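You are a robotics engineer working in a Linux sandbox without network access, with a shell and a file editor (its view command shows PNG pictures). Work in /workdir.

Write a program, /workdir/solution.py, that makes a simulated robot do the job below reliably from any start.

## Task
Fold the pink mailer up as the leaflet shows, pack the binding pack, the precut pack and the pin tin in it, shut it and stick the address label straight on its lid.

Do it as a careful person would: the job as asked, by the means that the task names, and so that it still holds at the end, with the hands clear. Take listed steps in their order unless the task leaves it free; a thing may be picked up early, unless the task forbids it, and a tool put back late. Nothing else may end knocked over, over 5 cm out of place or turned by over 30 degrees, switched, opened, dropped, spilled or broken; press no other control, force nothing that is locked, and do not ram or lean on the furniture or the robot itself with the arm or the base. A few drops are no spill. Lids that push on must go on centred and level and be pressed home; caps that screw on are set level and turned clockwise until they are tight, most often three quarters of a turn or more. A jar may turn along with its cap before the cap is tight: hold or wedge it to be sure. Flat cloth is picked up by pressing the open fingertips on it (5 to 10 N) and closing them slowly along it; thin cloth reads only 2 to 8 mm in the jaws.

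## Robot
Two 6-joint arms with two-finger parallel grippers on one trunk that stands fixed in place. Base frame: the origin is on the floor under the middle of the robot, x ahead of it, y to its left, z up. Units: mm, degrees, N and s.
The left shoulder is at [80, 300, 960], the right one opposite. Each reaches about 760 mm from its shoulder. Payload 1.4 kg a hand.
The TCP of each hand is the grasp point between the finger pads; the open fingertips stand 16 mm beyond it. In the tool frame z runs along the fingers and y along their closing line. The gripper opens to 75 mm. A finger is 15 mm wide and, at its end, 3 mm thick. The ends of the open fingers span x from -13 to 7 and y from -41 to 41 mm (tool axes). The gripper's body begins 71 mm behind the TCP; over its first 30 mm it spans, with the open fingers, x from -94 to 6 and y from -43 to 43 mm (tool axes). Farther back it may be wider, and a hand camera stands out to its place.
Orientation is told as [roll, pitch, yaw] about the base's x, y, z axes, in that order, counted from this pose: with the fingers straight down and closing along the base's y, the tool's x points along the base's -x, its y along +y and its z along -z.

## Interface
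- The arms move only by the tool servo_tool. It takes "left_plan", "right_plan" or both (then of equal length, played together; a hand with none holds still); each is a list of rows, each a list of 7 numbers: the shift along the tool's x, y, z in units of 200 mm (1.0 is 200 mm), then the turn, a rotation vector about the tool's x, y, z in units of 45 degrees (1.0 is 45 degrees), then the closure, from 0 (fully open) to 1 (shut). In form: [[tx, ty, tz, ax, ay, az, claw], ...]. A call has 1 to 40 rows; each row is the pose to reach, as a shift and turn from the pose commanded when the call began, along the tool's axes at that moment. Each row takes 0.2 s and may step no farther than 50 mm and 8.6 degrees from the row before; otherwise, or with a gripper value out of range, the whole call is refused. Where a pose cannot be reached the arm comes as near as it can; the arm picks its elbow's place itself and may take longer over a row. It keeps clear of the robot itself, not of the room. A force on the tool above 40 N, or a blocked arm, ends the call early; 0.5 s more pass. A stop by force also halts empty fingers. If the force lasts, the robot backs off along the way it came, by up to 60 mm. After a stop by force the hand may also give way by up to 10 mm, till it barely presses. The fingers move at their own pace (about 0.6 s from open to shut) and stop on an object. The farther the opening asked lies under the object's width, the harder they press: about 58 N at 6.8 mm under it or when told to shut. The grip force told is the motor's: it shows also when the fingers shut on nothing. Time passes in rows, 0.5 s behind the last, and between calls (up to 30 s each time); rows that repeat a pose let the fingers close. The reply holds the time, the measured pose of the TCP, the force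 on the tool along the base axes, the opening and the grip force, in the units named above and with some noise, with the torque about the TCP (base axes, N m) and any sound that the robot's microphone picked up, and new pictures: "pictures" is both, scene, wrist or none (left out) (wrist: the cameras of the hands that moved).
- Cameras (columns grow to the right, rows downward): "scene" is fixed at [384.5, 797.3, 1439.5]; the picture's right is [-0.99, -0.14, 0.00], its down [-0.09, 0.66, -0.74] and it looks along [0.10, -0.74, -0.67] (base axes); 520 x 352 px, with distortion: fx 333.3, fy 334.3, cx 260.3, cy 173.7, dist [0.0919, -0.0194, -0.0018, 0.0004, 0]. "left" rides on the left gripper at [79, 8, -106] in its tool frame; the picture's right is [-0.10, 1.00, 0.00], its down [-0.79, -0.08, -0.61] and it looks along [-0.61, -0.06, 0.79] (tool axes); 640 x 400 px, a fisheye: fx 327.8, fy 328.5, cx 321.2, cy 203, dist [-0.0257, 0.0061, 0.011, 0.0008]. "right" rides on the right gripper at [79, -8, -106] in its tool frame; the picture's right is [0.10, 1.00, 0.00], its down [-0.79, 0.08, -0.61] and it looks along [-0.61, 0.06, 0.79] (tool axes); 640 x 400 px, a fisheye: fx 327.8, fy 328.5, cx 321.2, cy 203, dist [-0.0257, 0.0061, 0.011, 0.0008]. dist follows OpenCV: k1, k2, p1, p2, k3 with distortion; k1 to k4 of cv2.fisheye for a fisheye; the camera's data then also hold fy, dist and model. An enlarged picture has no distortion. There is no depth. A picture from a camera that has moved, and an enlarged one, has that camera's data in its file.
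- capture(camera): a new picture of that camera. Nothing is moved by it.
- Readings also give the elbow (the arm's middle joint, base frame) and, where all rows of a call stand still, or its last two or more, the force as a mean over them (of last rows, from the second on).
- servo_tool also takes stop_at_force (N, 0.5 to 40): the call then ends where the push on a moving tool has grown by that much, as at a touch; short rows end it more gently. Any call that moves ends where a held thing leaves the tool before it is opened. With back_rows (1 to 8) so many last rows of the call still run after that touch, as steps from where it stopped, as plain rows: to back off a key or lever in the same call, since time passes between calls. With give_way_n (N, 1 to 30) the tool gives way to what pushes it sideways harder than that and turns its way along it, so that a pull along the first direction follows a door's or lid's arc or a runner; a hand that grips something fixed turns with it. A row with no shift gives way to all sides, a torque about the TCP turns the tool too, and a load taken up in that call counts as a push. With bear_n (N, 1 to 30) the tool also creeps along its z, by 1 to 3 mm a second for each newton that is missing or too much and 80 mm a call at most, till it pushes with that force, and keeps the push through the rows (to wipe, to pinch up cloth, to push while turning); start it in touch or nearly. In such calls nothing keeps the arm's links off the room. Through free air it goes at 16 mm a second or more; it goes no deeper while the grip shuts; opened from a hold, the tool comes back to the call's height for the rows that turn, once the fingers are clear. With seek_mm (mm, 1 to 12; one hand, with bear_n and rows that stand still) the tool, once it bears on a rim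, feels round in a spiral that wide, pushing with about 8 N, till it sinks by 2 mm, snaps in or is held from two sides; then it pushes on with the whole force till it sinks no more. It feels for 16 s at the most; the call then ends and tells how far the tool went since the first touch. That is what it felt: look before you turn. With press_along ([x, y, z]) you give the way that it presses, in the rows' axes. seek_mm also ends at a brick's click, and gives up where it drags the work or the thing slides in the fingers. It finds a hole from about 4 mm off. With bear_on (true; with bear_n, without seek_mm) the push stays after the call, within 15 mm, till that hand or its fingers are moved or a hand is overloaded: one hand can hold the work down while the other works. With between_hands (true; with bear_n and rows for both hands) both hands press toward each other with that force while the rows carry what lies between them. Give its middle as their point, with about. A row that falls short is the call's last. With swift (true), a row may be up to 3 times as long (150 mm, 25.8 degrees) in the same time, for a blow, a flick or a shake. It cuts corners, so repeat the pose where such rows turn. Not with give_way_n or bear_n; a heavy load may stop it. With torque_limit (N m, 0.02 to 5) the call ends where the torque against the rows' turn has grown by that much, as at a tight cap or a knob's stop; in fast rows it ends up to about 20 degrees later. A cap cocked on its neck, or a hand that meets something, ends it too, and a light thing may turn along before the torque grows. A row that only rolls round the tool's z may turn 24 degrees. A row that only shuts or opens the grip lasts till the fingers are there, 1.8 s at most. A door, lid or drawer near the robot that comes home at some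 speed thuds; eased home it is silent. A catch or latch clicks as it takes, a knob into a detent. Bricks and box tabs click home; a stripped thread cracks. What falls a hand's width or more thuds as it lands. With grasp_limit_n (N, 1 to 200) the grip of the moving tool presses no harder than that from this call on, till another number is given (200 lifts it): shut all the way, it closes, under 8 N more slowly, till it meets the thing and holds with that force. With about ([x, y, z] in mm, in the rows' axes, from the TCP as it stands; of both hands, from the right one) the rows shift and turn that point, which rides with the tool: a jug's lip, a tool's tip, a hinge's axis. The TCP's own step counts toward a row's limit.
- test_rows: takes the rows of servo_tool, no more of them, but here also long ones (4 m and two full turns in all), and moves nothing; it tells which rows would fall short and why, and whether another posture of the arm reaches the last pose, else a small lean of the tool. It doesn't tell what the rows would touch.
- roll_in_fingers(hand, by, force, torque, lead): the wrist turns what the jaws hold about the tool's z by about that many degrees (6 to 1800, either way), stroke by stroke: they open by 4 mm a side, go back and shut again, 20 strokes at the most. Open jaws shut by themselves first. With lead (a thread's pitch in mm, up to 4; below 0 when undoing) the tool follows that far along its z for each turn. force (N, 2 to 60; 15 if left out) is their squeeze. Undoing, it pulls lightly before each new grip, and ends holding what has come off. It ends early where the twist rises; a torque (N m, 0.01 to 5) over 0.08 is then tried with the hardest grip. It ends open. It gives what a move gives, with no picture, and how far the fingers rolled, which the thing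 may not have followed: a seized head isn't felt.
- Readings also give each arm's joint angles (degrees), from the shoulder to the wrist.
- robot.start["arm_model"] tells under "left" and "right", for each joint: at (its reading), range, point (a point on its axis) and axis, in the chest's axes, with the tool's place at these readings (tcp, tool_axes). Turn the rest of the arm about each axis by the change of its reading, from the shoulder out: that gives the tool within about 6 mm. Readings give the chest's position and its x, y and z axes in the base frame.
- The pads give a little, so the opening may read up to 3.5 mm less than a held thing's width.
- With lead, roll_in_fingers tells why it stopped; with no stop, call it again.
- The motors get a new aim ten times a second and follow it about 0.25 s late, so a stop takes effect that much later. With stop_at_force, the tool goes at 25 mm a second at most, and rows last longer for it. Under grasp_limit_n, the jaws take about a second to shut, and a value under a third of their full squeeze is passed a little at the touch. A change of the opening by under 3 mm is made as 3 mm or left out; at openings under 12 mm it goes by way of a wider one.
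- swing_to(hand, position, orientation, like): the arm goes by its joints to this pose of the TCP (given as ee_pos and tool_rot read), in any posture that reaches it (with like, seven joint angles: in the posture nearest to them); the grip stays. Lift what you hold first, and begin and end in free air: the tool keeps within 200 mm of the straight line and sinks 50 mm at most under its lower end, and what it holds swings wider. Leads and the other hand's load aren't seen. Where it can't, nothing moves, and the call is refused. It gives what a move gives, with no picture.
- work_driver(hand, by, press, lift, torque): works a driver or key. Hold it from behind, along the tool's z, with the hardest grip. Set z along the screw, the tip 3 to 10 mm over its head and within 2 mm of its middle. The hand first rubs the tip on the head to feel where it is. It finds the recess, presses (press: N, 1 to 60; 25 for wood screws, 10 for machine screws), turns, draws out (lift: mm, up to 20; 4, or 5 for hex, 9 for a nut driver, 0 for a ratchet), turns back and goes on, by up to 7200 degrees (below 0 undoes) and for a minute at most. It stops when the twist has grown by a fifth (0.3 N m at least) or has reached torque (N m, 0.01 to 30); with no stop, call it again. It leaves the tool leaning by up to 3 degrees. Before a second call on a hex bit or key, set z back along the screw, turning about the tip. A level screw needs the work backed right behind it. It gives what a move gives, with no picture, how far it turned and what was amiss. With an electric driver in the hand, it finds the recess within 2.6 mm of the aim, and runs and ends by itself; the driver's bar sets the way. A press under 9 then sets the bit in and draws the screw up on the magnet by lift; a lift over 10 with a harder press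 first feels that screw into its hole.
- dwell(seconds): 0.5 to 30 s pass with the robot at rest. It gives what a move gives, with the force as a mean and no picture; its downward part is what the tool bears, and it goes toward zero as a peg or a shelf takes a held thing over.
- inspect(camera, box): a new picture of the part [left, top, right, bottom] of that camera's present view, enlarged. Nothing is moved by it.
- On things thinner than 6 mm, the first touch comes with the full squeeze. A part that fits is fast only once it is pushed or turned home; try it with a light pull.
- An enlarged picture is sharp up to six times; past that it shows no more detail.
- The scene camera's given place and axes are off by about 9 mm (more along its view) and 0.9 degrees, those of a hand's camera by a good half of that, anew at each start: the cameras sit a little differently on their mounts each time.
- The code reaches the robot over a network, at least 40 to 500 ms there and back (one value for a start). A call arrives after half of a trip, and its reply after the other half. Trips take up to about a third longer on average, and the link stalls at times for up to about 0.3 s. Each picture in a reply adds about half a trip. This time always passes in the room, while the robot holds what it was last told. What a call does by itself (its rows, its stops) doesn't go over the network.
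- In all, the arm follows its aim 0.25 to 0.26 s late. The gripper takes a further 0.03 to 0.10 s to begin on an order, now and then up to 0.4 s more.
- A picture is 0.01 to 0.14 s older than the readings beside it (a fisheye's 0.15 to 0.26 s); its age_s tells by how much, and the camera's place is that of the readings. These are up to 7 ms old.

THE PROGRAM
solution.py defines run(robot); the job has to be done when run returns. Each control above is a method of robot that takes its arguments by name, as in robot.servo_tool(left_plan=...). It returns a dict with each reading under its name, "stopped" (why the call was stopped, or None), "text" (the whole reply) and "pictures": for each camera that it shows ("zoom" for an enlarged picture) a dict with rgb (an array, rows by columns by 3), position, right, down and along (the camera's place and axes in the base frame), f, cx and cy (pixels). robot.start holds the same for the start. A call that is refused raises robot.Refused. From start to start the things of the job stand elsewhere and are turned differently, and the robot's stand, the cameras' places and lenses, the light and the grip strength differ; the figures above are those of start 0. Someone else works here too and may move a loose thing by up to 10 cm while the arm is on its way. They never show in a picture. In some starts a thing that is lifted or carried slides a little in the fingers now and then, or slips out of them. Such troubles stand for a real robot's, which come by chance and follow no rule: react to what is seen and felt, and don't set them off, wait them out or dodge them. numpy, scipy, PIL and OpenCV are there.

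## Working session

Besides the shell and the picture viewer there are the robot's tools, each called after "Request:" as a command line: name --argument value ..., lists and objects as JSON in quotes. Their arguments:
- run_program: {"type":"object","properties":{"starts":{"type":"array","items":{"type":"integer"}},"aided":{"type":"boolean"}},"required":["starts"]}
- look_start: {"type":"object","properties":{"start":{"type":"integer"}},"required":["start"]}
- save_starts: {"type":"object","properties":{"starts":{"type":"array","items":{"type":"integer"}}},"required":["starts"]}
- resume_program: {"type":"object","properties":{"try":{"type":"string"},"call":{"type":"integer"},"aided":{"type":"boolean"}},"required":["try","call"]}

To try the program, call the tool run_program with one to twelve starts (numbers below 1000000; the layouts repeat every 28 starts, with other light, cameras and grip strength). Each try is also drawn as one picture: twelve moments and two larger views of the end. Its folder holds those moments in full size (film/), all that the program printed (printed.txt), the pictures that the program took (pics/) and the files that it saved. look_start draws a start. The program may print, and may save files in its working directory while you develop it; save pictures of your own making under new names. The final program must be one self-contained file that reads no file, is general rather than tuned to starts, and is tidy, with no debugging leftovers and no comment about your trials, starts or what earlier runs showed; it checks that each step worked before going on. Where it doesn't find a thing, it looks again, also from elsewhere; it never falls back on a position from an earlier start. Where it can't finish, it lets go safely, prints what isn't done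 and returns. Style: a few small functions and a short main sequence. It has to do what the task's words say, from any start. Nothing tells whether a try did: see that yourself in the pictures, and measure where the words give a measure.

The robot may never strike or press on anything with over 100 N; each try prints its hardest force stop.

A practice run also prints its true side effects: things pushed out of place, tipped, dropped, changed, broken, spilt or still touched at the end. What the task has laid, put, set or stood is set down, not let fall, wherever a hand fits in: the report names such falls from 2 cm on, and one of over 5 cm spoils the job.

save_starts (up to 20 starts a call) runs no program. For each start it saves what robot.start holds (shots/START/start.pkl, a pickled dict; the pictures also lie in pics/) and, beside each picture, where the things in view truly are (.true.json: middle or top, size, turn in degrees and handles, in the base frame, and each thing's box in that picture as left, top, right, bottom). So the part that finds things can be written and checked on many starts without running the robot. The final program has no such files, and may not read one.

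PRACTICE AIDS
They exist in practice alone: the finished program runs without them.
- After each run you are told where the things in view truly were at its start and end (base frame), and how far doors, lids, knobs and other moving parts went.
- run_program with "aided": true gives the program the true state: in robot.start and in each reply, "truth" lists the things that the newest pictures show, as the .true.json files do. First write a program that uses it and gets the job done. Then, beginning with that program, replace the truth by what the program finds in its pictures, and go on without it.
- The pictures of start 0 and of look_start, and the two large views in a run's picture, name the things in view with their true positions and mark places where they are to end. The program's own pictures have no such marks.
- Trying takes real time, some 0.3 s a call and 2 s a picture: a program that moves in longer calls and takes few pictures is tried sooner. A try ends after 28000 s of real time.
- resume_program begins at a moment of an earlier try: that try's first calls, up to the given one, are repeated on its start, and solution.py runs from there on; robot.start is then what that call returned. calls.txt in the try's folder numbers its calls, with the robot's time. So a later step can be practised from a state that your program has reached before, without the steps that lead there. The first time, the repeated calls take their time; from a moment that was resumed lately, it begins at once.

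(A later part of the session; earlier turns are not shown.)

```bash
cd /workdir && cat final/k_packs.py final/l_walls.py
```

```text
# ---------------------------------------------------------------- moving the packs

def grasps(headings, rakes):
    """Tool poses in a pack's frame."""
    return at(7 * UP, lean(*grid(headings, rakes).T))


def grasp_ease(hand, pack, T, grasp):
    things, gap = hand.rig.things(pack), min(pack.width(grasp) + 20, 75)
    return np.min([ease(hand, P, gap, things) for P in (T @ grasp, backed(T @ grasp, 90), lifted(T @ grasp, 40))], 0)


def packing_ease(rig, pack, T):
    """How well the pack can be taken from these poses in the way it goes into the box."""
    return np.max([grasp_ease(rig.hand(pack.side), pack, T, G) for G in grasps(pack.across, [pack.rake])], 0)


def pick(hand, pack, grasp):
    rig, width = hand.rig, pack.width(grasp)
    hand.travel(backed(pack.T @ grasp, 90), min(width + 20, 75))
    expected = pack.T
    if not pack.find([hand_view(hand)], pack.T[:2, 3], (150, 150)):
        find_pack(rig, pack)
    if norm(change(expected, pack.T)) > 25:
        raise Failed(f'the {pack.name} has been moved')
    T = pack.T @ grasp
    hand.reach(backed(T, 25), 3)
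    hand.reach(T)
    if not width - 6 < hand.pinch(12) < width + 3:
        raise Failed(f'the {pack.name} is not between the fingers')
    hand.load, pack.T = functools.partial(put_on_table, hand, pack, grasp, pack.T), None
    hand.move(lifted(T, 20), lifted(T, 40), step=20, careful=True)


def put(hand, pack, grasp, T, height):
    width = pack.width(grasp)
    hand.reach(lifted(T @ grasp, 25), 3, careful=True)
    if hand.opening() < width - 6:
        raise Failed(f'the {pack.name} has slipped out')
    hand.reach(lifted(T @ grasp, 1))
    hand.set_gap(width + 6)
    hand.load = None
    hand.move(lifted(T @ grasp, height), step=20)


def put_on_table(hand, pack, grasp, T):
    hand.travel(lifted(T @ grasp, 45), load=45)
    put(hand, pack, grasp, T, 80)
    pack.T = T
    if not pack.find([hand_view(hand)], T[:2, 3], (60, 60)):
        find_pack(hand.rig, pack)


def free_room(rig, pack, places, busy):
    """How far a pack at these places stays from the busy points, other things and the table's edges."""
    front, left = rig.bench.inside(places)
    others = [other.points() for other in rig.loose_packs() if other is not pack]
    away = cKDTree(np.vstack([busy, *others])[:, :2]).query(places[..., :2])[0]
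    return np.min([away, rig.bench.room(places), front + 15, abs(left) + 20], 0) - norm(pack.size[:2]) / 2


def park(rig, pack, busy):
    """Moves a pack to where it is out of the way and easy to take."""
    if pack.T is None:
        find_pack(rig, pack)
    if min(free_room(rig, pack, pack.T[:3, 3], busy) / 25, packing_ease(rig, pack, pack.T)) > 0.6:
        return
    places = grid(range(220, 720, 20), range(-560, 640, 20), [TABLE])
    room = np.minimum(free_room(rig, pack, places, busy) / 25, 1.5)
    roomy = room >= min(1, np.sort(room)[-60])
    T = lying(*places[roomy, :2].T[..., None], np.arange(0, 360, 30))
    worth = np.minimum(room[roomy, None], packing_ease(rig, pack, T))
    worth = np.minimum(worth, 1.5) - norm(T[..., :3, 3] - pack.T[:3, 3]) / 1000
    order = np.argsort(-worth, None)[:300]
    T, worth, options = T.reshape(-1, 4, 4)[order], worth.ravel()[order], []
    for hand, grasp in itertools.product(rig.hands, grasps(range(0, 360, 90), (0, 15, 30, 45))):
        if pack.width(grasp) < 62:
            scores = np.minimum(grasp_ease(hand, pack, T, grasp), min(grasp_ease(hand, pack, pack.T, grasp), 1.5))
            scores = np.minimum(scores, worth) + 0.1 * (scores + worth) - pack.width(grasp) / 500
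            options.append((scores.max(), hand, grasp, T[scores.argmax()]))
    _, hand, grasp, goal = max(options, key=lambda option: option[0])
    hand.other.rest()
    pick(hand, pack, grasp)
    put_on_table(hand, pack, grasp, goal)


def clear_table(rig):
    """Moves the packs out of the way of the blank and the hands."""
    spaces = [STAGES[name].space(rig, M) for name, M in rig.places.items()]
    swept = apply(drag_path(rig, rig.places['front'], ()), SURFACE[::3]).reshape(-1, 3)
    for pack in rig.packs:
        attempt(rig, park, pack, np.vstack([*spaces, swept]))


# ---------------------------------------------------------------- dragging the flat blank

DRAG_SPOTS = np.array([(s * u, v, 0) for s in (1, -1) for u, v in (
    (190, 0), (124, 30), (124, -30), (115, 86), (115, -86), (110, 185), (50, -90), (50, 205), (50, 150), (50, 90),
    (50, 262), (60, 30), (60, -30), (15, 0))])


def drag_path(rig, goal, packs):
    """Poses that lead the mailer to the goal, in a bow round whatever stands on the table."""
    tree = cKDTree(np.vstack([rig.bench.feet] + [pack.points() for pack in packs])[:, :2])
    outline = placed(folded(rig.box.angles), RIM_PANEL[::5], RIM[::5])
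    first, last, t = rig.box.M @ pose(HEART), goal @ pose(HEART), np.linspace(0, 1, 25)[:, None]
    turn, best = wrapped(yaw_of(last) - yaw_of(first)), (np.inf, None)
    for *bow, turn in grid(*[range(-120, 121, 40)] * 2, (turn, turn - 360 * np.sign(turn))):
        hearts = first[:3, 3] * (1 - t) + last[:3, 3] * t + vec(*bow, 0) * np.minimum(1.5 * sin(180 * t), 1)
        path = lying(*hearts[:, :2].T, yaw_of(first) + turn * t[:, 0]) @ pose(-HEART)
        rim = apply(path, outline)
        room = tree.query(rim[..., :2], distance_upper_bound=25)[0].min(1)
        room = np.min([room, rig.bench.inside(hearts)[0] - 70, 590 - hearts[:, 0]], 0)
        cost = 40 * np.maximum(25 - room, 0).mean() + norm(np.diff(rim, axis=0)).max(1).sum()
        best = min(best, (cost, path), key=lambda tried: tried[0])
    return best[1]


def drag_tracks(rig, path):
    """How well the hands can follow two spots of the blank along a path, their common tilt, and the spots' tracks."""
    tracks, things, options = np.swapaxes(apply(path, DRAG_SPOTS), 0, 1), rig.things(rig.box), []
    apart = (tracks[:, None, :, 1] - tracks[:, :, 1]).min(2)
    for tilt in (-3, 10, 22):
        scores = [np.minimum(ease(hand, at(tracks, lean(-25 * hand.side, tilt)), 0, things) - 0.3,
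                             (rig.bench.inside(tracks)[0] - 15) / 20).min(1) for hand in rig.hands]
        worth = np.minimum(np.minimum(np.minimum.outer(*scores), (apart - 110) / 30), 1)
        best = np.unravel_index((worth + norm(DRAG_SPOTS[:, None] - DRAG_SPOTS) / 500).argmax(), worth.shape)
        options.append((worth[best] - tilt / 60, tilt, dict(zip(rig.hands, tracks[list(best)]))))
    return max(options, key=lambda option: option[0])


def drag(rig, tilt, tracks):
    """Drags the blank with the shut fingers of both hands, pressed on it, along their tracks."""
    aims, count = {hand: track[0] for hand, track in tracks.items()}, len(tracks[rig.left])
    bear = {'bear_n': 1.5, 'press_along': (lean(0, tilt).T @ -UP).tolist()}

    def above(hand, height):
        return at(aims[hand] + height * UP, lean(-25 * hand.side, tilt))

    def go(heights, **options):
        rig.move({hand: [above(hand, height) for height in heights] for hand in rig.hands}, **options)

    def tip(hand):
        return apply(hand.pose(), TIP) * (1, 1, 0) + TABLE * UP

    for hand in sorted(rig.hands, key=lambda hand: hand.side * (tip(hand) - aims[hand])[1]):
        hand.travel(above(hand, 50), 0)
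    go((15, 0), step=15)
    go((0,), hold=5, **bear)
    tracks = {hand: track + tip(hand) - track[0] for hand, track in tracks.items()}
    for k in range(1, count + 7):
        lags = {hand: track[min(k, count - 1)] - tip(hand) for hand, track in tracks.items()}
        if k >= count and max(map(norm, lags.values())) < 4:
            break
        aims = {hand: aims[hand] + lag * min(0.8, 35 / (norm(lag) + 1e-9)) for hand, lag in lags.items()}
        go((0,), step=4, hold=1, **bear)
    aims = {hand: tip(hand) for hand in rig.hands}
    go((5, 60), step=15)
    for hand in rig.hands:
        hand.settle()


def drag_to_edge(rig):
    """Drags the blank, stroke by stroke, to where its front wall can be raised."""
    stage, goal = STAGES['front'], rig.places['front']
    enough = min(stage.ease(rig, goal), 1) - 0.6
    for _ in range(16):
        look(rig)
        if stage.ease(rig, rig.box.M) > enough and overhanging(rig.bench, rig.box.M) > 0.4:
            return
        path = drag_path(rig, goal, rig.loose_packs())
        way = np.r_[0, norm(np.diff(apply(path, DRAG_SPOTS[[1, 16]]), axis=0)).max(1).cumsum()]
        strokes = []
        for length in np.minimum(way[-1], (200, 130, 70)):
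            part = path[abs(way - np.linspace(0, length, int(length / 30) + 2)[:, None]).argmin(1)]
            part[-1] = between(part[0], part[-1], 1.1, HEART)
            worth, *stroke = drag_tracks(rig, part)
            strokes.append((worth + length / 300, stroke))
        drag(rig, *max(strokes, key=lambda stroke: stroke[0])[1])
    raise Failed('the blank could not be dragged to the edge of the table')


# ---------------------------------------------------------------- holding the mailer

def approach(hand, T, gap, load=0):
    """Goes to a pose in the mailer's frame and looks from there; follows the mailer if it has been moved."""
    for _ in range(3):
        hand.travel(hand.rig.box.M @ T, gap, load)
        views = look(hand.rig, hand)
        if norm(change(hand.target(), hand.rig.box.M @ T)) < 25:
            return views
    raise Failed('the mailer does not stay in its place')


def take_hold(hand, name, grip, gap=30, way=60, thickness=1.4):
    """Takes hold of the mailer, unless the hand has this hold already; grip is the tool's pose in the mailer's frame."""
    box = hand.rig.box
    if hand.hold and hand.hold[0] == name:
        return
    release(hand)
    approach(hand, backed(grip, way), gap)
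    hand.reach(backed(box.M @ grip, way - 20), 3)
    hand.reach(box.M @ grip)
    if not 0.5 * thickness < hand.pinch(25) < thickness + 2:
        raise Failed(f'the {hand.name} hand missed the {name}')
    hand.hold, hand.grip = (name, gap, way), inv(box.M) @ hand.target()


def release(hand):
    if hand.hold:
        (_, gap, way), hand.hold, T = hand.hold, None, hand.rig.box.M @ hand.grip
        hand.move(T, (T, gap), hold=2)
        hand.move(backed(T, way), step=20)


def carry(hand, goal):
    """Slides the held mailer to another place."""
    box = hand.rig.box
    if norm(change(box.M, goal)) > 10:
        path = drag_path(hand.rig, goal, hand.rig.loose_packs())
        hand.move(*lifted(path[2::2] @ hand.grip, 3), goal @ hand.grip, hold=1)
        box.M = goal


def bear(hand, force):
    """Presses the held mailer on the table."""
    hand.move(hand.loaded(hand.rig.box.M @ hand.grip, -force * UP), step=10, hold=1)


def sweep(first, last, step):
    return np.linspace(first, last, int(abs(last - first) / step) + 2)


def check(box, name, low, high):
    if not low <= box.angles[name] <= high:
        raise Failed(f'the {name} crease stands at {box.angles[name]:.0f} degrees')


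# ---------------------------------------------------------------- the front and back walls

def tip_blank(rig):
    """Presses the overhanging corner down until the front wall is off the table; returns the blank's pose then."""
    left, M, push = rig.left, rig.box.M, None
    sagging = {'left outer': -6, 'left top': -11, 'left inner': -11}
    left.reach(M @ at(CORNER + 8 * UP, TIPPER))
    for first, last in ((0, 32), (36, 42), (46, 52)):
        flap = rig.bench.frame @ pose(R=rot(Y, -sweep(first, last, 9))) @ inv(rig.bench.frame) @ M
        stops = [(at(p, M[:3, :3] @ TIPPER), 0, XYZ) for p in apply(flap, CORNER)]
        push = left.steer(stops, push=push, within=2.5, hold=1)
        guesses = [M @ pose(-7 * X) @ about(220 * X, Y, roll) @ about(290 * Y, X, -pitch) for roll in (1, 4) for pitch in (1, 4)]
        views = [scene_view(rig, rig.box.points()), hand_view(rig.right)]
        seen = max((Estimate(views, guess, FLAT | sagging, (10, 10, 10, 4, 4, 4), dict.fromkeys(sagging, 4), 20)
                    for guess in guesses), key=lambda e: e.seen)
        note_tip(rig, M, seen)
        if seen.agreement > 0.6 and apply(seen.M, FRONT.point(61, 0))[2] > TABLE + 25:
            return seen.M
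    raise Failed('the blank did not tip')


def get_under_front(rig):
    """Slips the right hand's fingers under the front wall while the left hand tips the blank."""
    left, right, box = rig.left, rig.right, rig.box
    drag_to_edge(rig)
    left.rest()
    right.travel(box.M @ under_front(-45, 30), 0)
    left.travel(box.M @ at(CORNER + 40 * UP, TIPPER), 0)
    look(rig, left, right)
    if overhanging(rig.bench, box.M) < 0:
        raise Failed('the blank has been moved')
    raised = tip_blank(rig)
    M, height = lying(*raised[:2, 3], yaw_of(raised)), apply(raised, FRONT.point(61, 0))[2] - TABLE
    right.reach(M @ under_front(-20, max(height - 28, 7)))
    right.reach(M @ under_front(20, max(height - 28, 7)))
    right.reach(M @ under_front(20, max(height - 15, 18)))
    left.move(box.M @ at(CORNER, TIPPER), box.M @ at(CORNER + 50 * UP, TIPPER), step=5)
    box.expect({'front': np.degrees(np.arctan2(max(height - 12, 21), 41))}, 8)


def fold_front(rig):
    left, right, box = rig.left, rig.right, rig.box
    look(rig)
    if box.angles['front'] < 30:
        get_under_front(rig)
    else:
        right.travel(box.M @ front_stop(box.angles['front'], 25)[0], 0)
    left.travel(lifted(box.M @ FLOOR_PRESS, 60), 30)
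    left.move(box.M @ FLOOR_PRESS, left.loaded(box.M @ FLOOR_PRESS, -22 * UP), step=10, hold=1)
    look(rig, left, right)
    check(box, 'front', 12, 100)
    stops = [front_stop(angle) for angle in sweep(box.angles['front'], 140, 13)]
    box.expect({'front': 45}, 20)
    right.steer(stops, box.M, limit=8, within=5)
    rig.wait(30)
    right.move(*[box.M @ front_stop(angle)[0] for angle in sweep(130, 70, 12)], box.M @ front_stop(70, 25)[0], step=15)
    left.move(box.M @ FLOOR_PRESS, lifted(box.M @ FLOOR_PRESS, 90), step=15)
    box.expect({'front': 82}, 8)
    look(rig, left, right)
    check(box, 'front', 72, 100)
    left.rest()


def hold_front(rig, place):
    """Has the right hand hold the front wall, with the mailer at one of its places."""
    right, things = rig.right, rig.things(rig.box)
    if not right.hold and ease(right, rig.box.M @ FRONT_GRIP, 30, things) < 0.8:
        path = drag_path(rig, place, rig.loose_packs())
        take_hold(right, 'middle of the front wall', FIRST_GRIP)
        carry(right, path[np.minimum(*(ease(right, path @ grip, 30, things) for grip in (FIRST_GRIP, FRONT_GRIP))).argmax()])
    take_hold(right, 'front wall', FRONT_GRIP)
    rig.box.expect({'front': 88}, 3)
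    carry(right, place)


def take_lid(rig):
    """Tips the blank by its front wall, takes the lid's corner and lays the floor down again."""
    left, right, box = rig.left, rig.right, rig.box
    back, lid = box.angles['back'], box.angles['lid']
    share = np.clip(1 - back / 20, 0, 1)
    raised = box.M @ tipped(1, 16 * share, 5 * share)
    left.travel(lifted(backed(raised @ lid_grip(back, lid), 90), 60 * share), 55)
    right.move(raised @ right.grip, step=10, hold=2)
    left.move(backed(raised @ lid_grip(back, lid), 90))
    views = [scene_view(rig, apply(raised, surface(box.angles))), hand_view(left)]
    seen = Estimate(views, raised, box.angles, (6, 6, 6, 4, 4, 3), {'front': 3, 'back': 3, 'lid': 3}, 20)
    note_tip(rig, raised, seen)
    left.reach(seen.M @ lid_grip(seen.angles['back'], seen.angles['lid']))
    if not 0.7 < left.pinch(58) < 3.5:
        raise Failed('the left hand missed the lid')
    ts = np.linspace(0.1, 1, 10)
    lowered = [box.M @ tipped(1, 16 * share * (1 - t * t), 5 * share * (1 - t)) for t in ts]
    rig.move({left: [M @ lid_grip(back + 35 * share * t, lid + 5 * share * t) for M, t in zip(lowered, ts)],
              right: [M @ right.grip for M in lowered]})


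def fold_back(rig, peak=166):
    left, right, box = rig.left, rig.right, rig.box
    hold_front(rig, rig.places['back'])
    look(rig)
    take_lid(rig)
    bear(right, 12)
    keys = [key for key in BACK_FOLD if key[0] > box.angles['back']] + [(peak - 6, -84), (peak, -86)]
    box.expect({'back': 45, 'lid': -20}, 20)
    left.steer([(lid_grip(*key), 0, [Y, UP]) for key in keys], box.M, limit=10, within=6)
    note_peak(rig)
    rig.wait(30)
    left.steer([(lid_grip(*key), 0, [Y, UP]) for key in ((150, -72), (130, -56), (110, -40), (97, -25))], box.M, limit=10, within=6)
    T = box.M @ lid_grip(92, -30)
    left.move(T, (T, 50), hold=2)
    left.move(backed(T, 100))
    box.expect({'back': 90, 'lid': -40}, 8)
    box.expect({'left back ear': -25, 'right back ear': -25}, 12)
    look(rig, left)
    check(box, 'back', 83, 104)


# ---------------------------------------------------------------- the ears and the side walls

def push_ear(hand, wall, peak):
    rig, box, name = hand.rig, hand.rig.box, f'{hand.name} {wall} ear'

    def stop(*where):
        return ear_stop(hand.side, wall, box.angles, *where)

    first = box.angles[name]
    start = box.M @ (stop(first, 48, 22) if first < 30 else stop(first, 40, 14))[0]
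    hand.travel(lifted(backed(start, 60), 40), 0)
    hand.move(backed(start, 60), start, step=20)
    stops, leave = [stop(angle) for angle in (*sweep(first, peak, 17), peak)], [stop(a)[0] for a in (peak - 30, 100, 65)]
    box.expect({name: 45}, 25)
    hand.steer(stops, box.M)
    note_peak(rig)
    rig.wait(30)
    hand.move(*box.M @ leave, backed(box.M @ leave[-1], 70))
    box.expect({name: 86}, 8)
    box.expect({wall: box.angles[wall]}, 4)
    look(rig, hand)


def fold_ear(hand, wall):
    box, name, peak = hand.rig.box, f'{hand.name} {wall} ear', 150
    for _ in range(4):
        if box.angles[name] < 84:
            push_ear(hand, wall, peak)
            peak = min(peak + np.clip((89 - box.angles[name]) / 0.6, 6, 18), 178)
    check(box, name, 80, 108)


def get_under_side(hand):
    """Slips the fingers under the flat side wall while the other hand tips the mailer."""
    rig, box, side, holder = hand.rig, hand.rig.box, hand.side, hand.other
    hand.travel(lifted(box.M @ beside_wall(side, 150, 12), 80), 0)
    hand.move(box.M @ beside_wall(side, 150, 12), step=20)
    holder.move(box.M @ tipped(side, 8, 2, 150 if side > 0 else 93) @ holder.grip, step=10, hold=2)
    note_peak(rig)
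    hand.move(box.M @ beside_wall(side, 107, 6), step=15)
    rig.move({hand: [box.M @ roll_stop(side, *key)[0] for key in ROLL_KEYS[:2]],
              holder: [box.M @ holder.grip, holder.loaded(box.M @ holder.grip, -8 * UP)]}, step=10)


def lock_side(hand):
    """Squeezes the rolled wall and presses it down until its tabs click into the floor."""
    rig, M, side = hand.rig, hand.rig.box.M, hand.side
    rig.heard = ''
    hand.move((M @ wall_grip(side, 14), 0), hold=6, grasp_limit_n=30)
    for force in (8, 12, 15, 20):
        if rig.heard.count('click') < 2:
            hand.move(hand.loaded(M @ wall_grip(side, 12), -force * UP), step=4, hold=3, grasp_limit_n=5)
    hand.move(M @ wall_grip(side, 10), (M @ wall_grip(side, 10), 22), hold=1)
    hand.move(lifted(M @ wall_grip(side), 65), step=15)


def fold_side(hand):
    rig, box, side = hand.rig, hand.rig.box, hand.side
    creases = [side_name(side) + part for part in ('outer', 'top', 'inner')]
    get_under_side(hand)
    note_peak(rig)
    keys = np.vstack([np.linspace(a, b, 5)[1:] for a, b in zip(ROLL_KEYS[2:], ROLL_KEYS[3:])])
    box.expect(dict.fromkeys(creases, 30), 15)
    hand.steer([roll_stop(side, *key) for key in keys], box.M, step=12)
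    note_peak(rig)
    lock_side(hand)
    if 'click' in rig.heard:
        box.expect(dict.fromkeys([*creases, f'{hand.name} front ear', f'{hand.name} back ear', 'front', 'back'], 90), 2)
    look(rig, hand)
    check(box, creases[0], 82, 98)


def build_side(rig, side):
    """Folds one side's ears in and rolls its wall over them, while the other hand holds the mailer."""
    hand = rig.hand(side)
    if side > 0:
        hold_front(rig, rig.places['left'])
    else:
        hold_wall(rig.left, rig.places['right'])
    bear(hand.other, 8)
    look(rig, hand)
    fold_ear(hand, 'front')
    fold_ear(hand, 'back')
    fold_side(hand)


def hold_wall(hand, place):
    """Has a hand hold its locked side wall, with the mailer at a place."""
    take_hold(hand, 'side wall', wall_grip(hand.side), 28, 65, 6)
    release(hand.other)
    hand.other.rest()
    carry(hand, place)
```

```bash
cd /workdir && cat final/m_lid.py final/n_label.py final/z_main.py final/dev.py; cat tools/b.sh tools/off.py
```

```text
# ---------------------------------------------------------------- packing

def place_box(rig):
    """Has the open box stand free where it can be packed and shut."""
    stage, place = STAGES['lid'], rig.places['lid']
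    look(rig)
    if stage.ease(rig, rig.box.M) < min(stage.ease(rig, place), 1) - 0.5:
        hold_wall(rig.left, place)
    release(rig.left)


def lies_in_box(hand, pack):
    views = approach(hand, lifted(slot(pack), 100), hand.gap)
    inside = apply(hand.rig.box.M, level(np.arange(-84, 85, 2), np.arange(-54, 55, 2), 16))
    return max(view.plan(pack.shows(view), inside).mean() for view in views) > 0.03


def stow(rig, pack):
    """Puts a pack into its slot in the box."""
    hand = rig.hand(pack.side)
    place_box(rig)
    hand.other.rest()
    if pack.T is None:
        if lies_in_box(hand, pack):
            return
        find_pack(rig, pack)
    if packing_ease(rig, pack, pack.T) < 0.2:
        park(rig, pack, rig.box.points())
        hand.other.rest()
    grasp = max(grasps(pack.across, [pack.rake]), key=lambda G: grasp_ease(hand, pack, pack.T, G))
    pick(hand, pack, grasp)
    approach(hand, lifted(slot(pack), 95), 0, 45)
    put(hand, pack, grasp, rig.box.M @ slot(pack) @ inv(grasp), 100)
    if not lies_in_box(hand, pack):
        raise Failed(f'the {pack.name} is not in the box')


# ---------------------------------------------------------------- the lid

def hold_lid(rig, lid):
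    """Has the left hand hold the lid, across its flat wing, at this angle."""
    left, box = rig.left, rig.box
    if not left.hold:
        rig.right.rest()
        place_box(rig)
        take_hold(left, 'lid', lid_clamp(box.angles['lid']), 40, 90)
    left.move(*[box.M @ lid_clamp(angle) for angle in sweep(box.angles['lid'], lid, 8)], step=15, hold=1)
    left.grip = lid_clamp(lid)
    left.reach(box.M @ left.grip, 3)
    box.expect({'lid': lid}, 4)


def wrap_flap(hand, name, peak):
    """Pushes a flap of the lid round with one finger, and pinches it over against the other."""
    rig, box, holder = hand.rig, hand.rig.box, hand.other
    approach(hand, *flap_entry(name, box.angles)[0])
    angles, held = box.angles, inv(holder.pose()) @ box.M
    hand.move(*[(box.M @ T, gap) for T, gap in flap_entry(name, angles)], step=20)
    box.expect({name: 45}, 25)
    stops = [flap_stop(name, angles, a, np.interp(a, (peak - 35, peak - 5), (26, 0))) for a in sweep(angles[name], peak, 15)]
    hand.steer(stops, lambda: holder.pose() @ held, limit=5, within=5)
    note_peak(rig)
    rig.wait(30)
    leave = [(box.M @ T, gap) for T, gap, _ in (flap_stop(name, angles, share * peak) for share in (0.86, 0.7, 0.52))]
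    hand.move(*leave, (backed(leave[-1][0], 45), 74), step=15)
    box.expect({name: 0.6 * peak}, 8)
    box.expect({'lid': angles['lid']}, 4)
    look(rig, hand)


def fold_flap(hand, name, wanted):
    box, peak = hand.rig.box, wanted / 0.6
    for _ in range(4):
        if box.angles[name] < wanted - 6:
            wrap_flap(hand, name, peak)
            peak = min(peak + np.clip((wanted - box.angles[name]) / 0.6, 5, 15), 175)
    check(box, name, wanted - 8, 115)


def fold_tuck(rig):
    hold_lid(rig, 15)
    fold_flap(rig.right, 'tuck', 70)


def fold_right_wing(rig):
    hold_lid(rig, -8)
    fold_flap(rig.right, 'right wing', 92)


def fold_left_wing(rig):
    look(rig)
    take_hold(rig.right, 'tuck', tuck_clamp(rig.box.angles['lid'], rig.box.angles['tuck']), 40, 55)
    release(rig.left)
    fold_flap(rig.left, 'left wing', 92)


def hook_lid(rig):
    """Pinches the tuck in against the lid, and leads it down behind the front wall."""
    right, box = rig.right, rig.box
    T, gap, _ = hook_stop(box.angles['lid'], box.angles['tuck'], 18, 6)
    approach(right, backed(T, 25), gap)
    lid, tuck = box.angles['lid'], box.angles['tuck']
    T, gap, _ = hook_stop(lid, tuck, 18, 6)
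    right.move((box.M @ T, gap), step=15, hold=1)
    pinched = np.clip(60, lid, lid + 29)
    stops = [hook_stop(lid + (pinched - lid) * t * t, tuck + (119 - tuck) * min(1.3 * t, 1), 18 * (1 - t))
             for t in (0.25, 0.45, 0.62, 0.8, 1)]
    box.expect({'lid': 45}, 25)
    right.steer(stops + [hook_stop(angle, 119, 0) for angle in sweep(pinched, 72, 9)[1:]], box.M, limit=3, within=3, step=8)
    note_peak(rig)


def shut(rig):
    right, box = rig.right, rig.box
    rig.left.rest()
    release(right)
    box.expect({'lid': box.angles['lid']}, 8)
    look(rig, right)
    if box.angles['lid'] < 70:
        hook_lid(rig)
    else:
        approach(right, lifted(lid_press(73)[0], 20), 40)
    pad, T = finger(-27), box.M @ lid_press(90)[0]
    right.steer([lid_press(angle) for angle in (73, 75, 78, 83, 90)], box.M, limit=3, within=3, point=pad, step=8)
    for force in (4, 8, 14):
        right.move(right.loaded(T, -force * UP, pad), hold=2)
    right.move(T, lifted(T, 90), step=15)
    box.expect({'lid': 90}, 8)
    box.expect({'tuck': 90}, 4)
    rig.wait(10)
    look(rig, right)
    check(box, 'lid', 85, 97)


# ---------------------------------------------------------------- the label

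def label_pattern(height, band, front):
    """Points in a band about the label's outline, from a place near its front on: weighted up inside, down outside."""
    step = band / 3
    points = grid(np.arange(-54 + step / 2, 54, step), np.arange(69 - step / 2, front, -step), [height])
    outside = (abs(points[:, :2]) - (30, 45)).max(1)
    points, inside = points[abs(outside) < band], outside[abs(outside) < band] < 0
    return points, np.where(inside, 1 / inside.sum(), -1 / (~inside).sum())


def whiteness(view, height):
    """What sets the label off from the dark feeder, or from the pink lid."""
    return np.clip((view.light / view.bright - 0.5) / 0.3 if height == FEEDER else 1 - view.pink / (2 * PINK), 0, 1)


def fit_label(views, L, height):
    """The pose near L of the label at this height, and how well its edges stand out there."""
    images = [whiteness(view, height) for view in views]
    for band, span in ((18, 24), (9, 8), (4.5, 3), (4.5, 1)):
        L, score = search_near(views, images, *label_pattern(height, band, -15 if height == FEEDER else -69), L, span, 0.6 * span)
    return L, score / len(views)


def label_roll(hand, L):
    """The roll of the hand with which the label is best taken."""
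    return max((90, -90), key=lambda roll: min(hand.solve(lifted(L, FEEDER) @ label_grasp(roll))[1], 12))


def search_label(view, places, yaws):
    return search([view], [whiteness(view, FEEDER)], *label_pattern(FEEDER, 24, -15), places, yaws)[0]


def find_label(rig):
    """Looks for the label on its feeder, and makes sure of it from near by."""
    right = rig.right
    for view in overviews(rig):
        L = search_label(view, grid(range(380, 800, 12), range(-560, 100, 12)), range(-150, -29, 10))
        for _ in range(3):
            T = backed(lifted(L, FEEDER) @ at(0 * UP, lean(90, 42, label_roll(right, L))), 115)
            if right.solve(T)[1] < 0:
                break
            right.travel(T, 75)
            near, guess = hand_view(right), L
            L = search_label(near, L[:2, 3] + grid(*[range(-110, 111, 10)] * 2), yaw_of(L) + np.arange(-30, 31, 10))
            L, score = fit_label([near], L, FEEDER)
            note_label(rig, L, score)
            if score > 0.65 and norm(change(guess, L)) < 30:
                return L
    raise Failed('the label was not found')


def take_label(rig):
    """Peels the label off by its free end; returns the roll that the hand holds it with."""
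    right, L = rig.right, find_label(rig)
    roll = label_roll(right, L)

    def beside(back, height=0):
        return L @ pose((0, -back, FEEDER + height)) @ label_grasp(roll)

    right.travel(beside(35, 45), 75)
    L, score = fit_label([hand_view(right)], L, FEEDER)
    note_label(rig, L, score)
    if score < 0.45:
        raise Failed('the label has been moved')
    right.move((beside(35), 26), step=15)
    right.reach(beside(35))
    right.reach(beside(0))
    if right.pinch(25) < 0.2:
        raise Failed('the label is not between the fingers')
    right.load = functools.partial(lay_label, right, lifted(L, FEEDER), roll)
    right.move(beside(4, 10), beside(10, 25), beside(20, 60), step=6, careful=True)
    return roll


def lay_label(hand, place, roll):
    """Lays the held label down, its far end first."""
    hand.travel(place @ label_stop(roll, 70), load=70)
    hand.load = None
    for height in (55, 42, 35, 27, 20, 13):
        hand.reach(place @ label_stop(roll, height))
        note_label(hand.rig)


def press_label(hand, u, v):
    T = hand.rig.box.M @ label_press(u, v)
    hand.move(lifted(T, 20), T, hand.loaded(T, -6 * UP), step=10, hold=2)
    return [T, lifted(T, 20)]


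def stick_label(rig):
    left, right, box = rig.left, rig.right, rig.box
    for hand in rig.hands:
        hand.rest()
    roll = take_label(rig)
    left.travel(backed(box.M @ label_press(0, 25), 130), 75)
    approach(right, lifted(label_stop(roll, 85), LID), 0, 70)
    look(rig, left)
    if right.opening() < 0.2:
        raise Failed('the label has slipped out')
    lay_label(right, lifted(box.M, LID), roll)
    left.travel(lifted(box.M @ label_press(0, 25), 40), 0)
    off = press_label(left, 0, 25)
    T = right.target()
    right.set_gap(6, hold=3)
    right.move(*[pose(box.M[:3, :3] @ way) @ T for way in ((0, -22, 0), (30, -28, 10), (80, -28, 27))], step=6)
    right.rest()
    for u, v in ((18, 32), (-18, 32), (-18, 0), (0, 0), (18, 0), (18, -32), (-18, -32), (0, -35)):
        left.move(*off, step=10)
        off = press_label(left, u, v)
    left.move(*off, step=10)


def check_label(rig):
    box = rig.box
    box.expect({'lid': 90}, 8)
    views = approach(rig.left, backed(label_press(0, 0), 120), 75)
    if box.angles['lid'] < 86:
        shut(rig)
        rig.right.rest()
        views = approach(rig.left, backed(label_press(0, 0), 120), 75)
    L, score = fit_label(views, box.M, LID)
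    u, v, *_, turn = change(box.M, L)
    note_label(rig, L, score)
    if score < 0.4:
        raise Failed('the label is not seen on the lid')
    if abs(turn) > 5 or abs(u) > 20 or abs(v) > 12:
        raise Failed(f'the label sits {np.hypot(u, v):.0f} mm off the middle and {abs(turn):.0f} degrees askew')


# ---------------------------------------------------------------- the job

def let_go(rig):
    """Sets down what the hands carry, opens them, draws them back from whatever they touch and takes them to their rests."""
    for hand in rig.hands:
        with contextlib.suppress(Failed):
            if hand.load and hand.opening() > 0.2:
                hand.load()
        T, hand.hold, hand.load = hand.pose(), None, None
        with contextlib.suppress(Failed):
            hand.move(T, (T, min(hand.opening() + 15, 75)), hold=2)
            hand.move(*[P for P in (backed(T, 30), lifted(backed(T, 60), 20)) if hand.solve(P)[1] > 0] or [T])
        hand.settle()
    for hand in rig.hands:
        with contextlib.suppress(Failed):
            hand.rest()


def attempt(rig, step, *arguments, tries=4):
    """Does a step, and does it anew if it fails."""
    for _ in range(tries):
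        try:
            return step(rig, *arguments)
        except (Failed, rig.robot.Refused, ValueError) as trouble:
            print(trouble)
            let_go(rig)
    raise Failed(f'{step.__name__} failed {tries} times')


def job(rig):
    return [('find the mailer', calibrate),
            ('find the packs', plan),
            ('move the packs aside', clear_table),
            ('raise the front wall', fold_front),
            ('raise the back wall', fold_back),
            ('build the left wall', build_side, 1),
            ('build the right wall', build_side, -1),
            *[(f'pack the {pack.name}', stow, pack) for pack in rig.packs],
            ('fold the tuck', fold_tuck),
            ('fold the right wing', fold_right_wing),
            ('fold the left wing', fold_left_wing),
            ('shut the lid', shut),
            ('stick the label on', stick_label),
            ('check lid and label', check_label)]


def run(robot):
    rig = Rig(robot)
    steps = job(rig)
    with contextlib.suppress(Failed):
        while steps:
            attempt(rig, *steps[0][1:])
            del steps[0]
    let_go(rig)
    print('Not done: ' + ', '.join(step[0] for step in steps) if steps else 'The mailer is packed, shut and labelled.')

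# ======== development harness (not part of the final program) ========
import sys, builtins, pickle, glob, time, traceback, os, json
np.set_printoptions(precision=1, suppress=True, linewidth=220)
LOGF = None
def say(*a):
    global LOGF
    LOGF = LOGF or open('out.txt', 'w')
    builtins.print(*a, file=LOGF, flush=True)

TNAMES = {'front wall': 'front', 'back wall': 'back', 'tuck flap': 'tuck', 'lid': 'lid'}
for s_ in ('left', 'right'):
    TNAMES.update({s_ + ' outer wall': s_ + ' outer', s_ + ' wall top': s_ + ' top', s_ + ' inner wall': s_ + ' inner', s_ + ' front ear': s_ + ' front ear', s_ + ' back ear': s_ + ' back ear', s_ + ' lid wing': s_ + ' wing'})

class Dev:
    n = 0; truth = {}; fresh = {}; log = []; rig = None; looks = []

_call = Rig.call
def dev_call(self, tool, **kw):
    Dev.n += 1; Dev.rig = self
    r = _call(self, tool, **kw)
    for t in r.get('truth') or []:
        k = t['name'].replace('pink mailer ', ''); Dev.truth[k] = t; Dev.fresh[k] = Dev.n
    odd = {k: r[k] for k in r if r[k] is not None and (k in ('heard', 'stopped') or 'out of reach' in k or 'leant' in k)}
    if odd: say(f'   [{Dev.n}] ***', str(odd)[:200])
    Dev.log.append((Dev.n, tool, {k: v for k, v in kw.items() if 'plan' not in k}, {k: v for k, v in r.items() if k not in ('pictures', 'text')}, {h.name: (h.aim.copy(), h.gap) for h in self.hands}))
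    return r
Rig.call = dev_call

_photograph = photograph
def photograph(rig, camera, reply):
    v = _photograph(rig, camera, reply)
    v.note = dict(n=Dev.n, camera=camera, T=v.T.copy(), tint=rig.tints[camera], hands=[(h.joints(), h.opening()) for h in rig.hands])
    return v

def true_box():
    m = Dev.truth.get('pink mailer')
    if not m: return None, {}
    return lying(*m['centre'][:2], m['yaw']), {TNAMES[k]: t['now'] for k, t in Dev.truth.items() if k in TNAMES}

def off(M, T): return vec(*(M[:2, 3] - T[:2, 3]), wrapped(yaw_of(M) - yaw_of(T)))

def print(*a): say(f'   [{Dev.n}] !!!', *a)
def short(k): return ''.join(w[0] for w in k.split()) if ' ' in k else k
def report(rig, tag=''):
    M, A = true_box(); m = Dev.truth['pink mailer']
    say(f'[{Dev.n}] {tag} true', np.int32([*m['centre'], m['yaw'], m['tilt']]), 'off', off(rig.box.M, M), ' '.join(f'{short(k)}={v:.0f}' + (f'({rig.box.angles[k]:.0f})' if abs(rig.box.angles[k] - v) > 3 else '') for k, v in A.items() if abs(v - rig.box.angles[k]) > 3 or abs(v) > 2.5 and (abs(v - 90) > 3.5 or k.split()[-1] in ('wing', 'tuck', 'lid'))))
def peek(rig, tag=''):
    scene_view(rig, rig.box.points()); report(rig, 'peek ' + tag)
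_look = look
def look(rig, *a, **k):
    try:
        return _look(rig, *a, **k)
    except Failed:
        report(rig, 'LOOK FAILED'); raise
def note_look(rig, seen): report(rig, f'look {seen.seen}/{seen.agreement:.2f}')

def note_peak(rig):
    import inspect; peek(rig, inspect.stack()[1].function)
def note_label(rig, L=None, score=0):
    if L is None: hand_view(rig.left)
    t = Dev.truth['address label']; M = true_box()[0]
    say(f'[{Dev.n}] label', t['centre'], t['yaw'], 'tilt', t['tilt'], 'in box', apply(inv(M), t['centre']), wrapped(t['yaw'] - yaw_of(M)).round(1), *([] if L is None else ['off', off(L, lying(*t['centre'][:2], t['yaw'])), f'{score:.2f}']), 'gap', rig.right.opening())
def true_pose():
    M, A = true_box(); F = folded(A); names = [k for k in TNAMES if Dev.fresh.get(k, -9) >= Dev.n - 3 and 'wing' not in k and 'ear' not in k]
    def middle(k): o = np.array(PANELS[k][3]); return vec(*(o.min(0) + o.max(0)) / 2, 1)
    P = np.array([(0, 0, 1)] + [apply(F[NAMES.index(TNAMES[k])], middle(TNAMES[k])) for k in names]); Q = np.array([Dev.truth[k]['centre'] for k in ['pink mailer'] + names])
    return M @ nudge(least_squares(lambda x: (apply(M @ nudge(x), P) - Q).ravel(), np.zeros(6)).x)
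def note_tip(rig, guess, seen):
    T = true_pose()
    report(rig, f'tip {seen.seen}/{seen.agreement:.2f} seen {change(guess, seen.M)} true {change(guess, T)} front z {apply(seen.M, FRONT.point(61, 0))[2] - TABLE:.0f} ({apply(T, FRONT.point(61, 0))[2] - TABLE:.0f})')

class Pickler(pickle.Pickler):
    def persistent_id(self, o):
        if o is Dev.rig.robot: return 'robot'
        if isinstance(o, (type, type(say))) and globals().get(o.__name__) is o and o.__module__ == say.__module__: return o.__name__
class Unpickler(pickle.Unpickler):
    def persistent_load(self, k): return self.robot if k == 'robot' else globals()[k]

def checkpoint(rig, k):
    rig.reply = {a: b for a, b in rig.reply.items() if a != 'pictures'}
    with open(f'state{Dev.n}.pkl', 'wb') as f: Pickler(f).dump((rig, k, Dev.n, Dev.truth, Dev.fresh))
    with open('states.txt', 'a') as f: builtins.print(Dev.n, *signature(rig.reply), file=f)

def signature(r): return np.r_[r['time_s'], r['left_ee_pos'], r['right_ee_pos']]
def state_for(start):
    found = [(round(norm(row[1:] - signature(start)) / 3), -int(f.split('/')[-2][:3]), f.replace('states.txt', f'state{int(row[0])}.pkl'))
             for f in glob.glob('/workdir/runs/*/states.txt') for row in np.loadtxt(f, ndmin=2)]
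    say('resumed', min(found)); return min(found)[2]

def run(robot):
    t0 = time.process_time(); first = 0
    if robot.start['time_s'] > 5:
        u = Unpickler(open(state_for(robot.start), 'rb')); u.robot = robot
        rig, first, Dev.n, Dev.truth, Dev.fresh = u.load(); patch(rig)
    else:
        rig = Rig(robot)
    Dev.rig = rig
    for t in robot.start.get('truth') or []: Dev.truth[t['name'].replace('pink mailer ', '')] = t
    try:
        for k, (name, *step) in enumerate(job(rig)):
            if k < first: continue
            attempt(rig, *step, tries=TRIES)
            say(f'== {k} {name} done: call {Dev.n} t={rig.reply["time_s"]:.0f} cpu={time.process_time() - t0:.0f}')
            checkpoint(rig, k + 1)
            if k == UNTIL: break
        else: let_go(rig); peek(rig, 'END')
    except Exception as e:
        say(f'== FAILED in {name} at call {Dev.n}:', repr(e), [f'{f.name}:{f.lineno}' for f in traceback.extract_tb(e.__traceback__)][1:])
    finally:
        pickle.dump((Dev.log, Dev.looks), open('log.pkl', 'wb'))

RESUME = UNTIL = None
def patch(rig): pass
_put = put
def put(hand, pack, grasp, T, height):
    _put(hand, pack, grasp, T, height)
    hand_view(hand); t = Dev.truth[pack.name]
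    say(f'[{Dev.n}] put', pack.name, hand.name, np.int32([*T[:2, 3], yaw_of(T)]), 'true', t['centre'], t['tilt'], 'in box', apply(inv(true_box()[0]), t['centre']))
_plan = plan
def plan(rig):
    _plan(rig); say(rig.bench.edge, rig.bench.end, [(k, np.int32([*M[:2,3],yaw_of(M)]).tolist(), round(float(STAGES[k].ease(rig,M)),1)) for k,M in rig.places.items()])
TRIES = 3
def print(*a):
    e = sys.exc_info()[1]
    say(f'   [{Dev.n}] !!!', *a, [f'{f.name}:{f.lineno}' for f in traceback.extract_tb(e.__traceback__)][1:] if e else '')
_drag_to_edge = drag_to_edge
#!/bin/bash
# dev build: final parts + harness + overrides
cd /workdir; cat final/[a-z]_*.py final/dev.py "$@" > solution.py; python3 -m pyflakes solution.py 2>/dev/null | head; python3 -c "import solution"
# offline helpers: rebuild rigs / views from a run folder
import sys; sys.path.insert(0,'/workdir')
import solution as S
from solution import *
print=builtins.print
from PIL import Image
exec(open('/workdir/tools/truths.py').read())
np.set_printoptions(precision=2,suppress=True,linewidth=200)
def rdir(run,start): return f'/workdir/runs/{run:03d}_start{start}'
def pic(d,n):
    log=pickle.load(open(d+'/log.pkl','rb'))[0]; ns=[e[0] for e in log if e[1] in('capture','inspect')]
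    fs=sorted(glob.glob(f'{d}/pics/*.png'),key=lambda f:int(os.path.basename(f).split('_')[0]))
    f=fs[ns.index(n)-len(ns)]
    p=json.load(open(f[:-4]+'.json')); p['rgb']=np.array(Image.open(f).convert('RGB'))
    return p
def fresh_rig(start):
    class R: pass
    R.start=pickle.load(open(f'/workdir/shots/{start}/start.pkl','rb'))
    return Rig(R)
def state(run,start,n):
    u=Unpickler(open(f'{rdir(run,start)}/state{n}.pkl','rb')); u.robot=None
    return u.load()
def shots(run,start,rig,lo=0,hi=1e9):
    d=rdir(run,start); log=pickle.load(open(d+'/log.pkl','rb'))[0]
    for n,tool,kw,r,aims in log:
        if 'left_ee_pos' in r: rig.reply=r
        if tool in('capture','inspect') and lo<=n<=hi:
            yield n,kw['camera'],S._photograph(rig,kw['camera'],{'pictures':{'p':pic(d,n)}}),r
def overlay(v,edges=None,scale=1):
    im=v.rgb.copy(); im[v.open<.5]=im[v.open<.5]*.6+(0,0,70)
    im=cv2.resize(im,None,fx=scale,fy=scale)
    if edges is not None and len(edges.index):
        for p,f,o in zip(v.project(edges.points),edges.found,edges.outer):
            cv2.circle(im,np.int32((p+.5)*scale).tolist(),1,((0,255,0) if o else (0,255,255)) if f else ((255,0,0) if o else (255,160,0)),-1)
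    return im[::-1,::-1].copy() if v.fisheye else im
def sheet(ims,cols,scale=1,name='a'):
    ims=[cv2.resize(i,None,fx=scale,fy=scale,interpolation=cv2.INTER_AREA) for i in ims]
    h=max(i.shape[0] for i in ims);w=max(i.shape[1] for i in ims)
    M=np.zeros((h*((len(ims)+cols-1)//cols),w*min(cols,len(ims)),3),np.uint8)
    for k,i in enumerate(ims): M[k//cols*h:k//cols*h+i.shape[0],k%cols*w:k%cols*w+i.shape[1]]=i
    Image.fromarray(M).save(f'/workdir/view/{name}.png')
def tagged(im,t):
    cv2.putText(im,str(t),(3,16),0,.55,(255,255,0),2); return im
def states(run,s): return sorted(int(f.split('state')[1][:-4]) for f in glob.glob(rdir(run,s)+'/state*.pkl'))
def px(p): return np.int32(np.c_[(650-p[...,1].ravel()),(900-p[...,0].ravel())]*0.37)
def dots(im,p,c):
    for a in px(p): cv2.circle(im,a.tolist(),1,c,-1)
def hand_cloud(gap=0):
    P=[]
    for z in np.arange(18,-52,-3.):
        lo=np.interp(-z,(-18,35,48),(-5,-55,-94)); th=np.interp(-z,(-18,4,28,50),(3,6.5,14,22))
        P+=[(x,s*(gap/2+y),z) for x in np.linspace(lo,7,int((7-lo)/8)+2) for y in (0,th if True else 0) for s in (1,-1)]
    P+=[(x,y,z) for x in np.linspace(-96,6,10) for y in np.linspace(-43,43,7) for z in (-58,-82)]
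    P+=[(-44+28*cos(a),28*sin(a),z) for a in range(0,360,30) for z in (-90,-110,-130,-150,-180)]
    P+=[(x,y,z) for x in (64,79,94) for y in (-20,0,20) for z in (-100,-130)]+[(x,0,-110) for x in (0,20,40)]
    return np.array(P)
```

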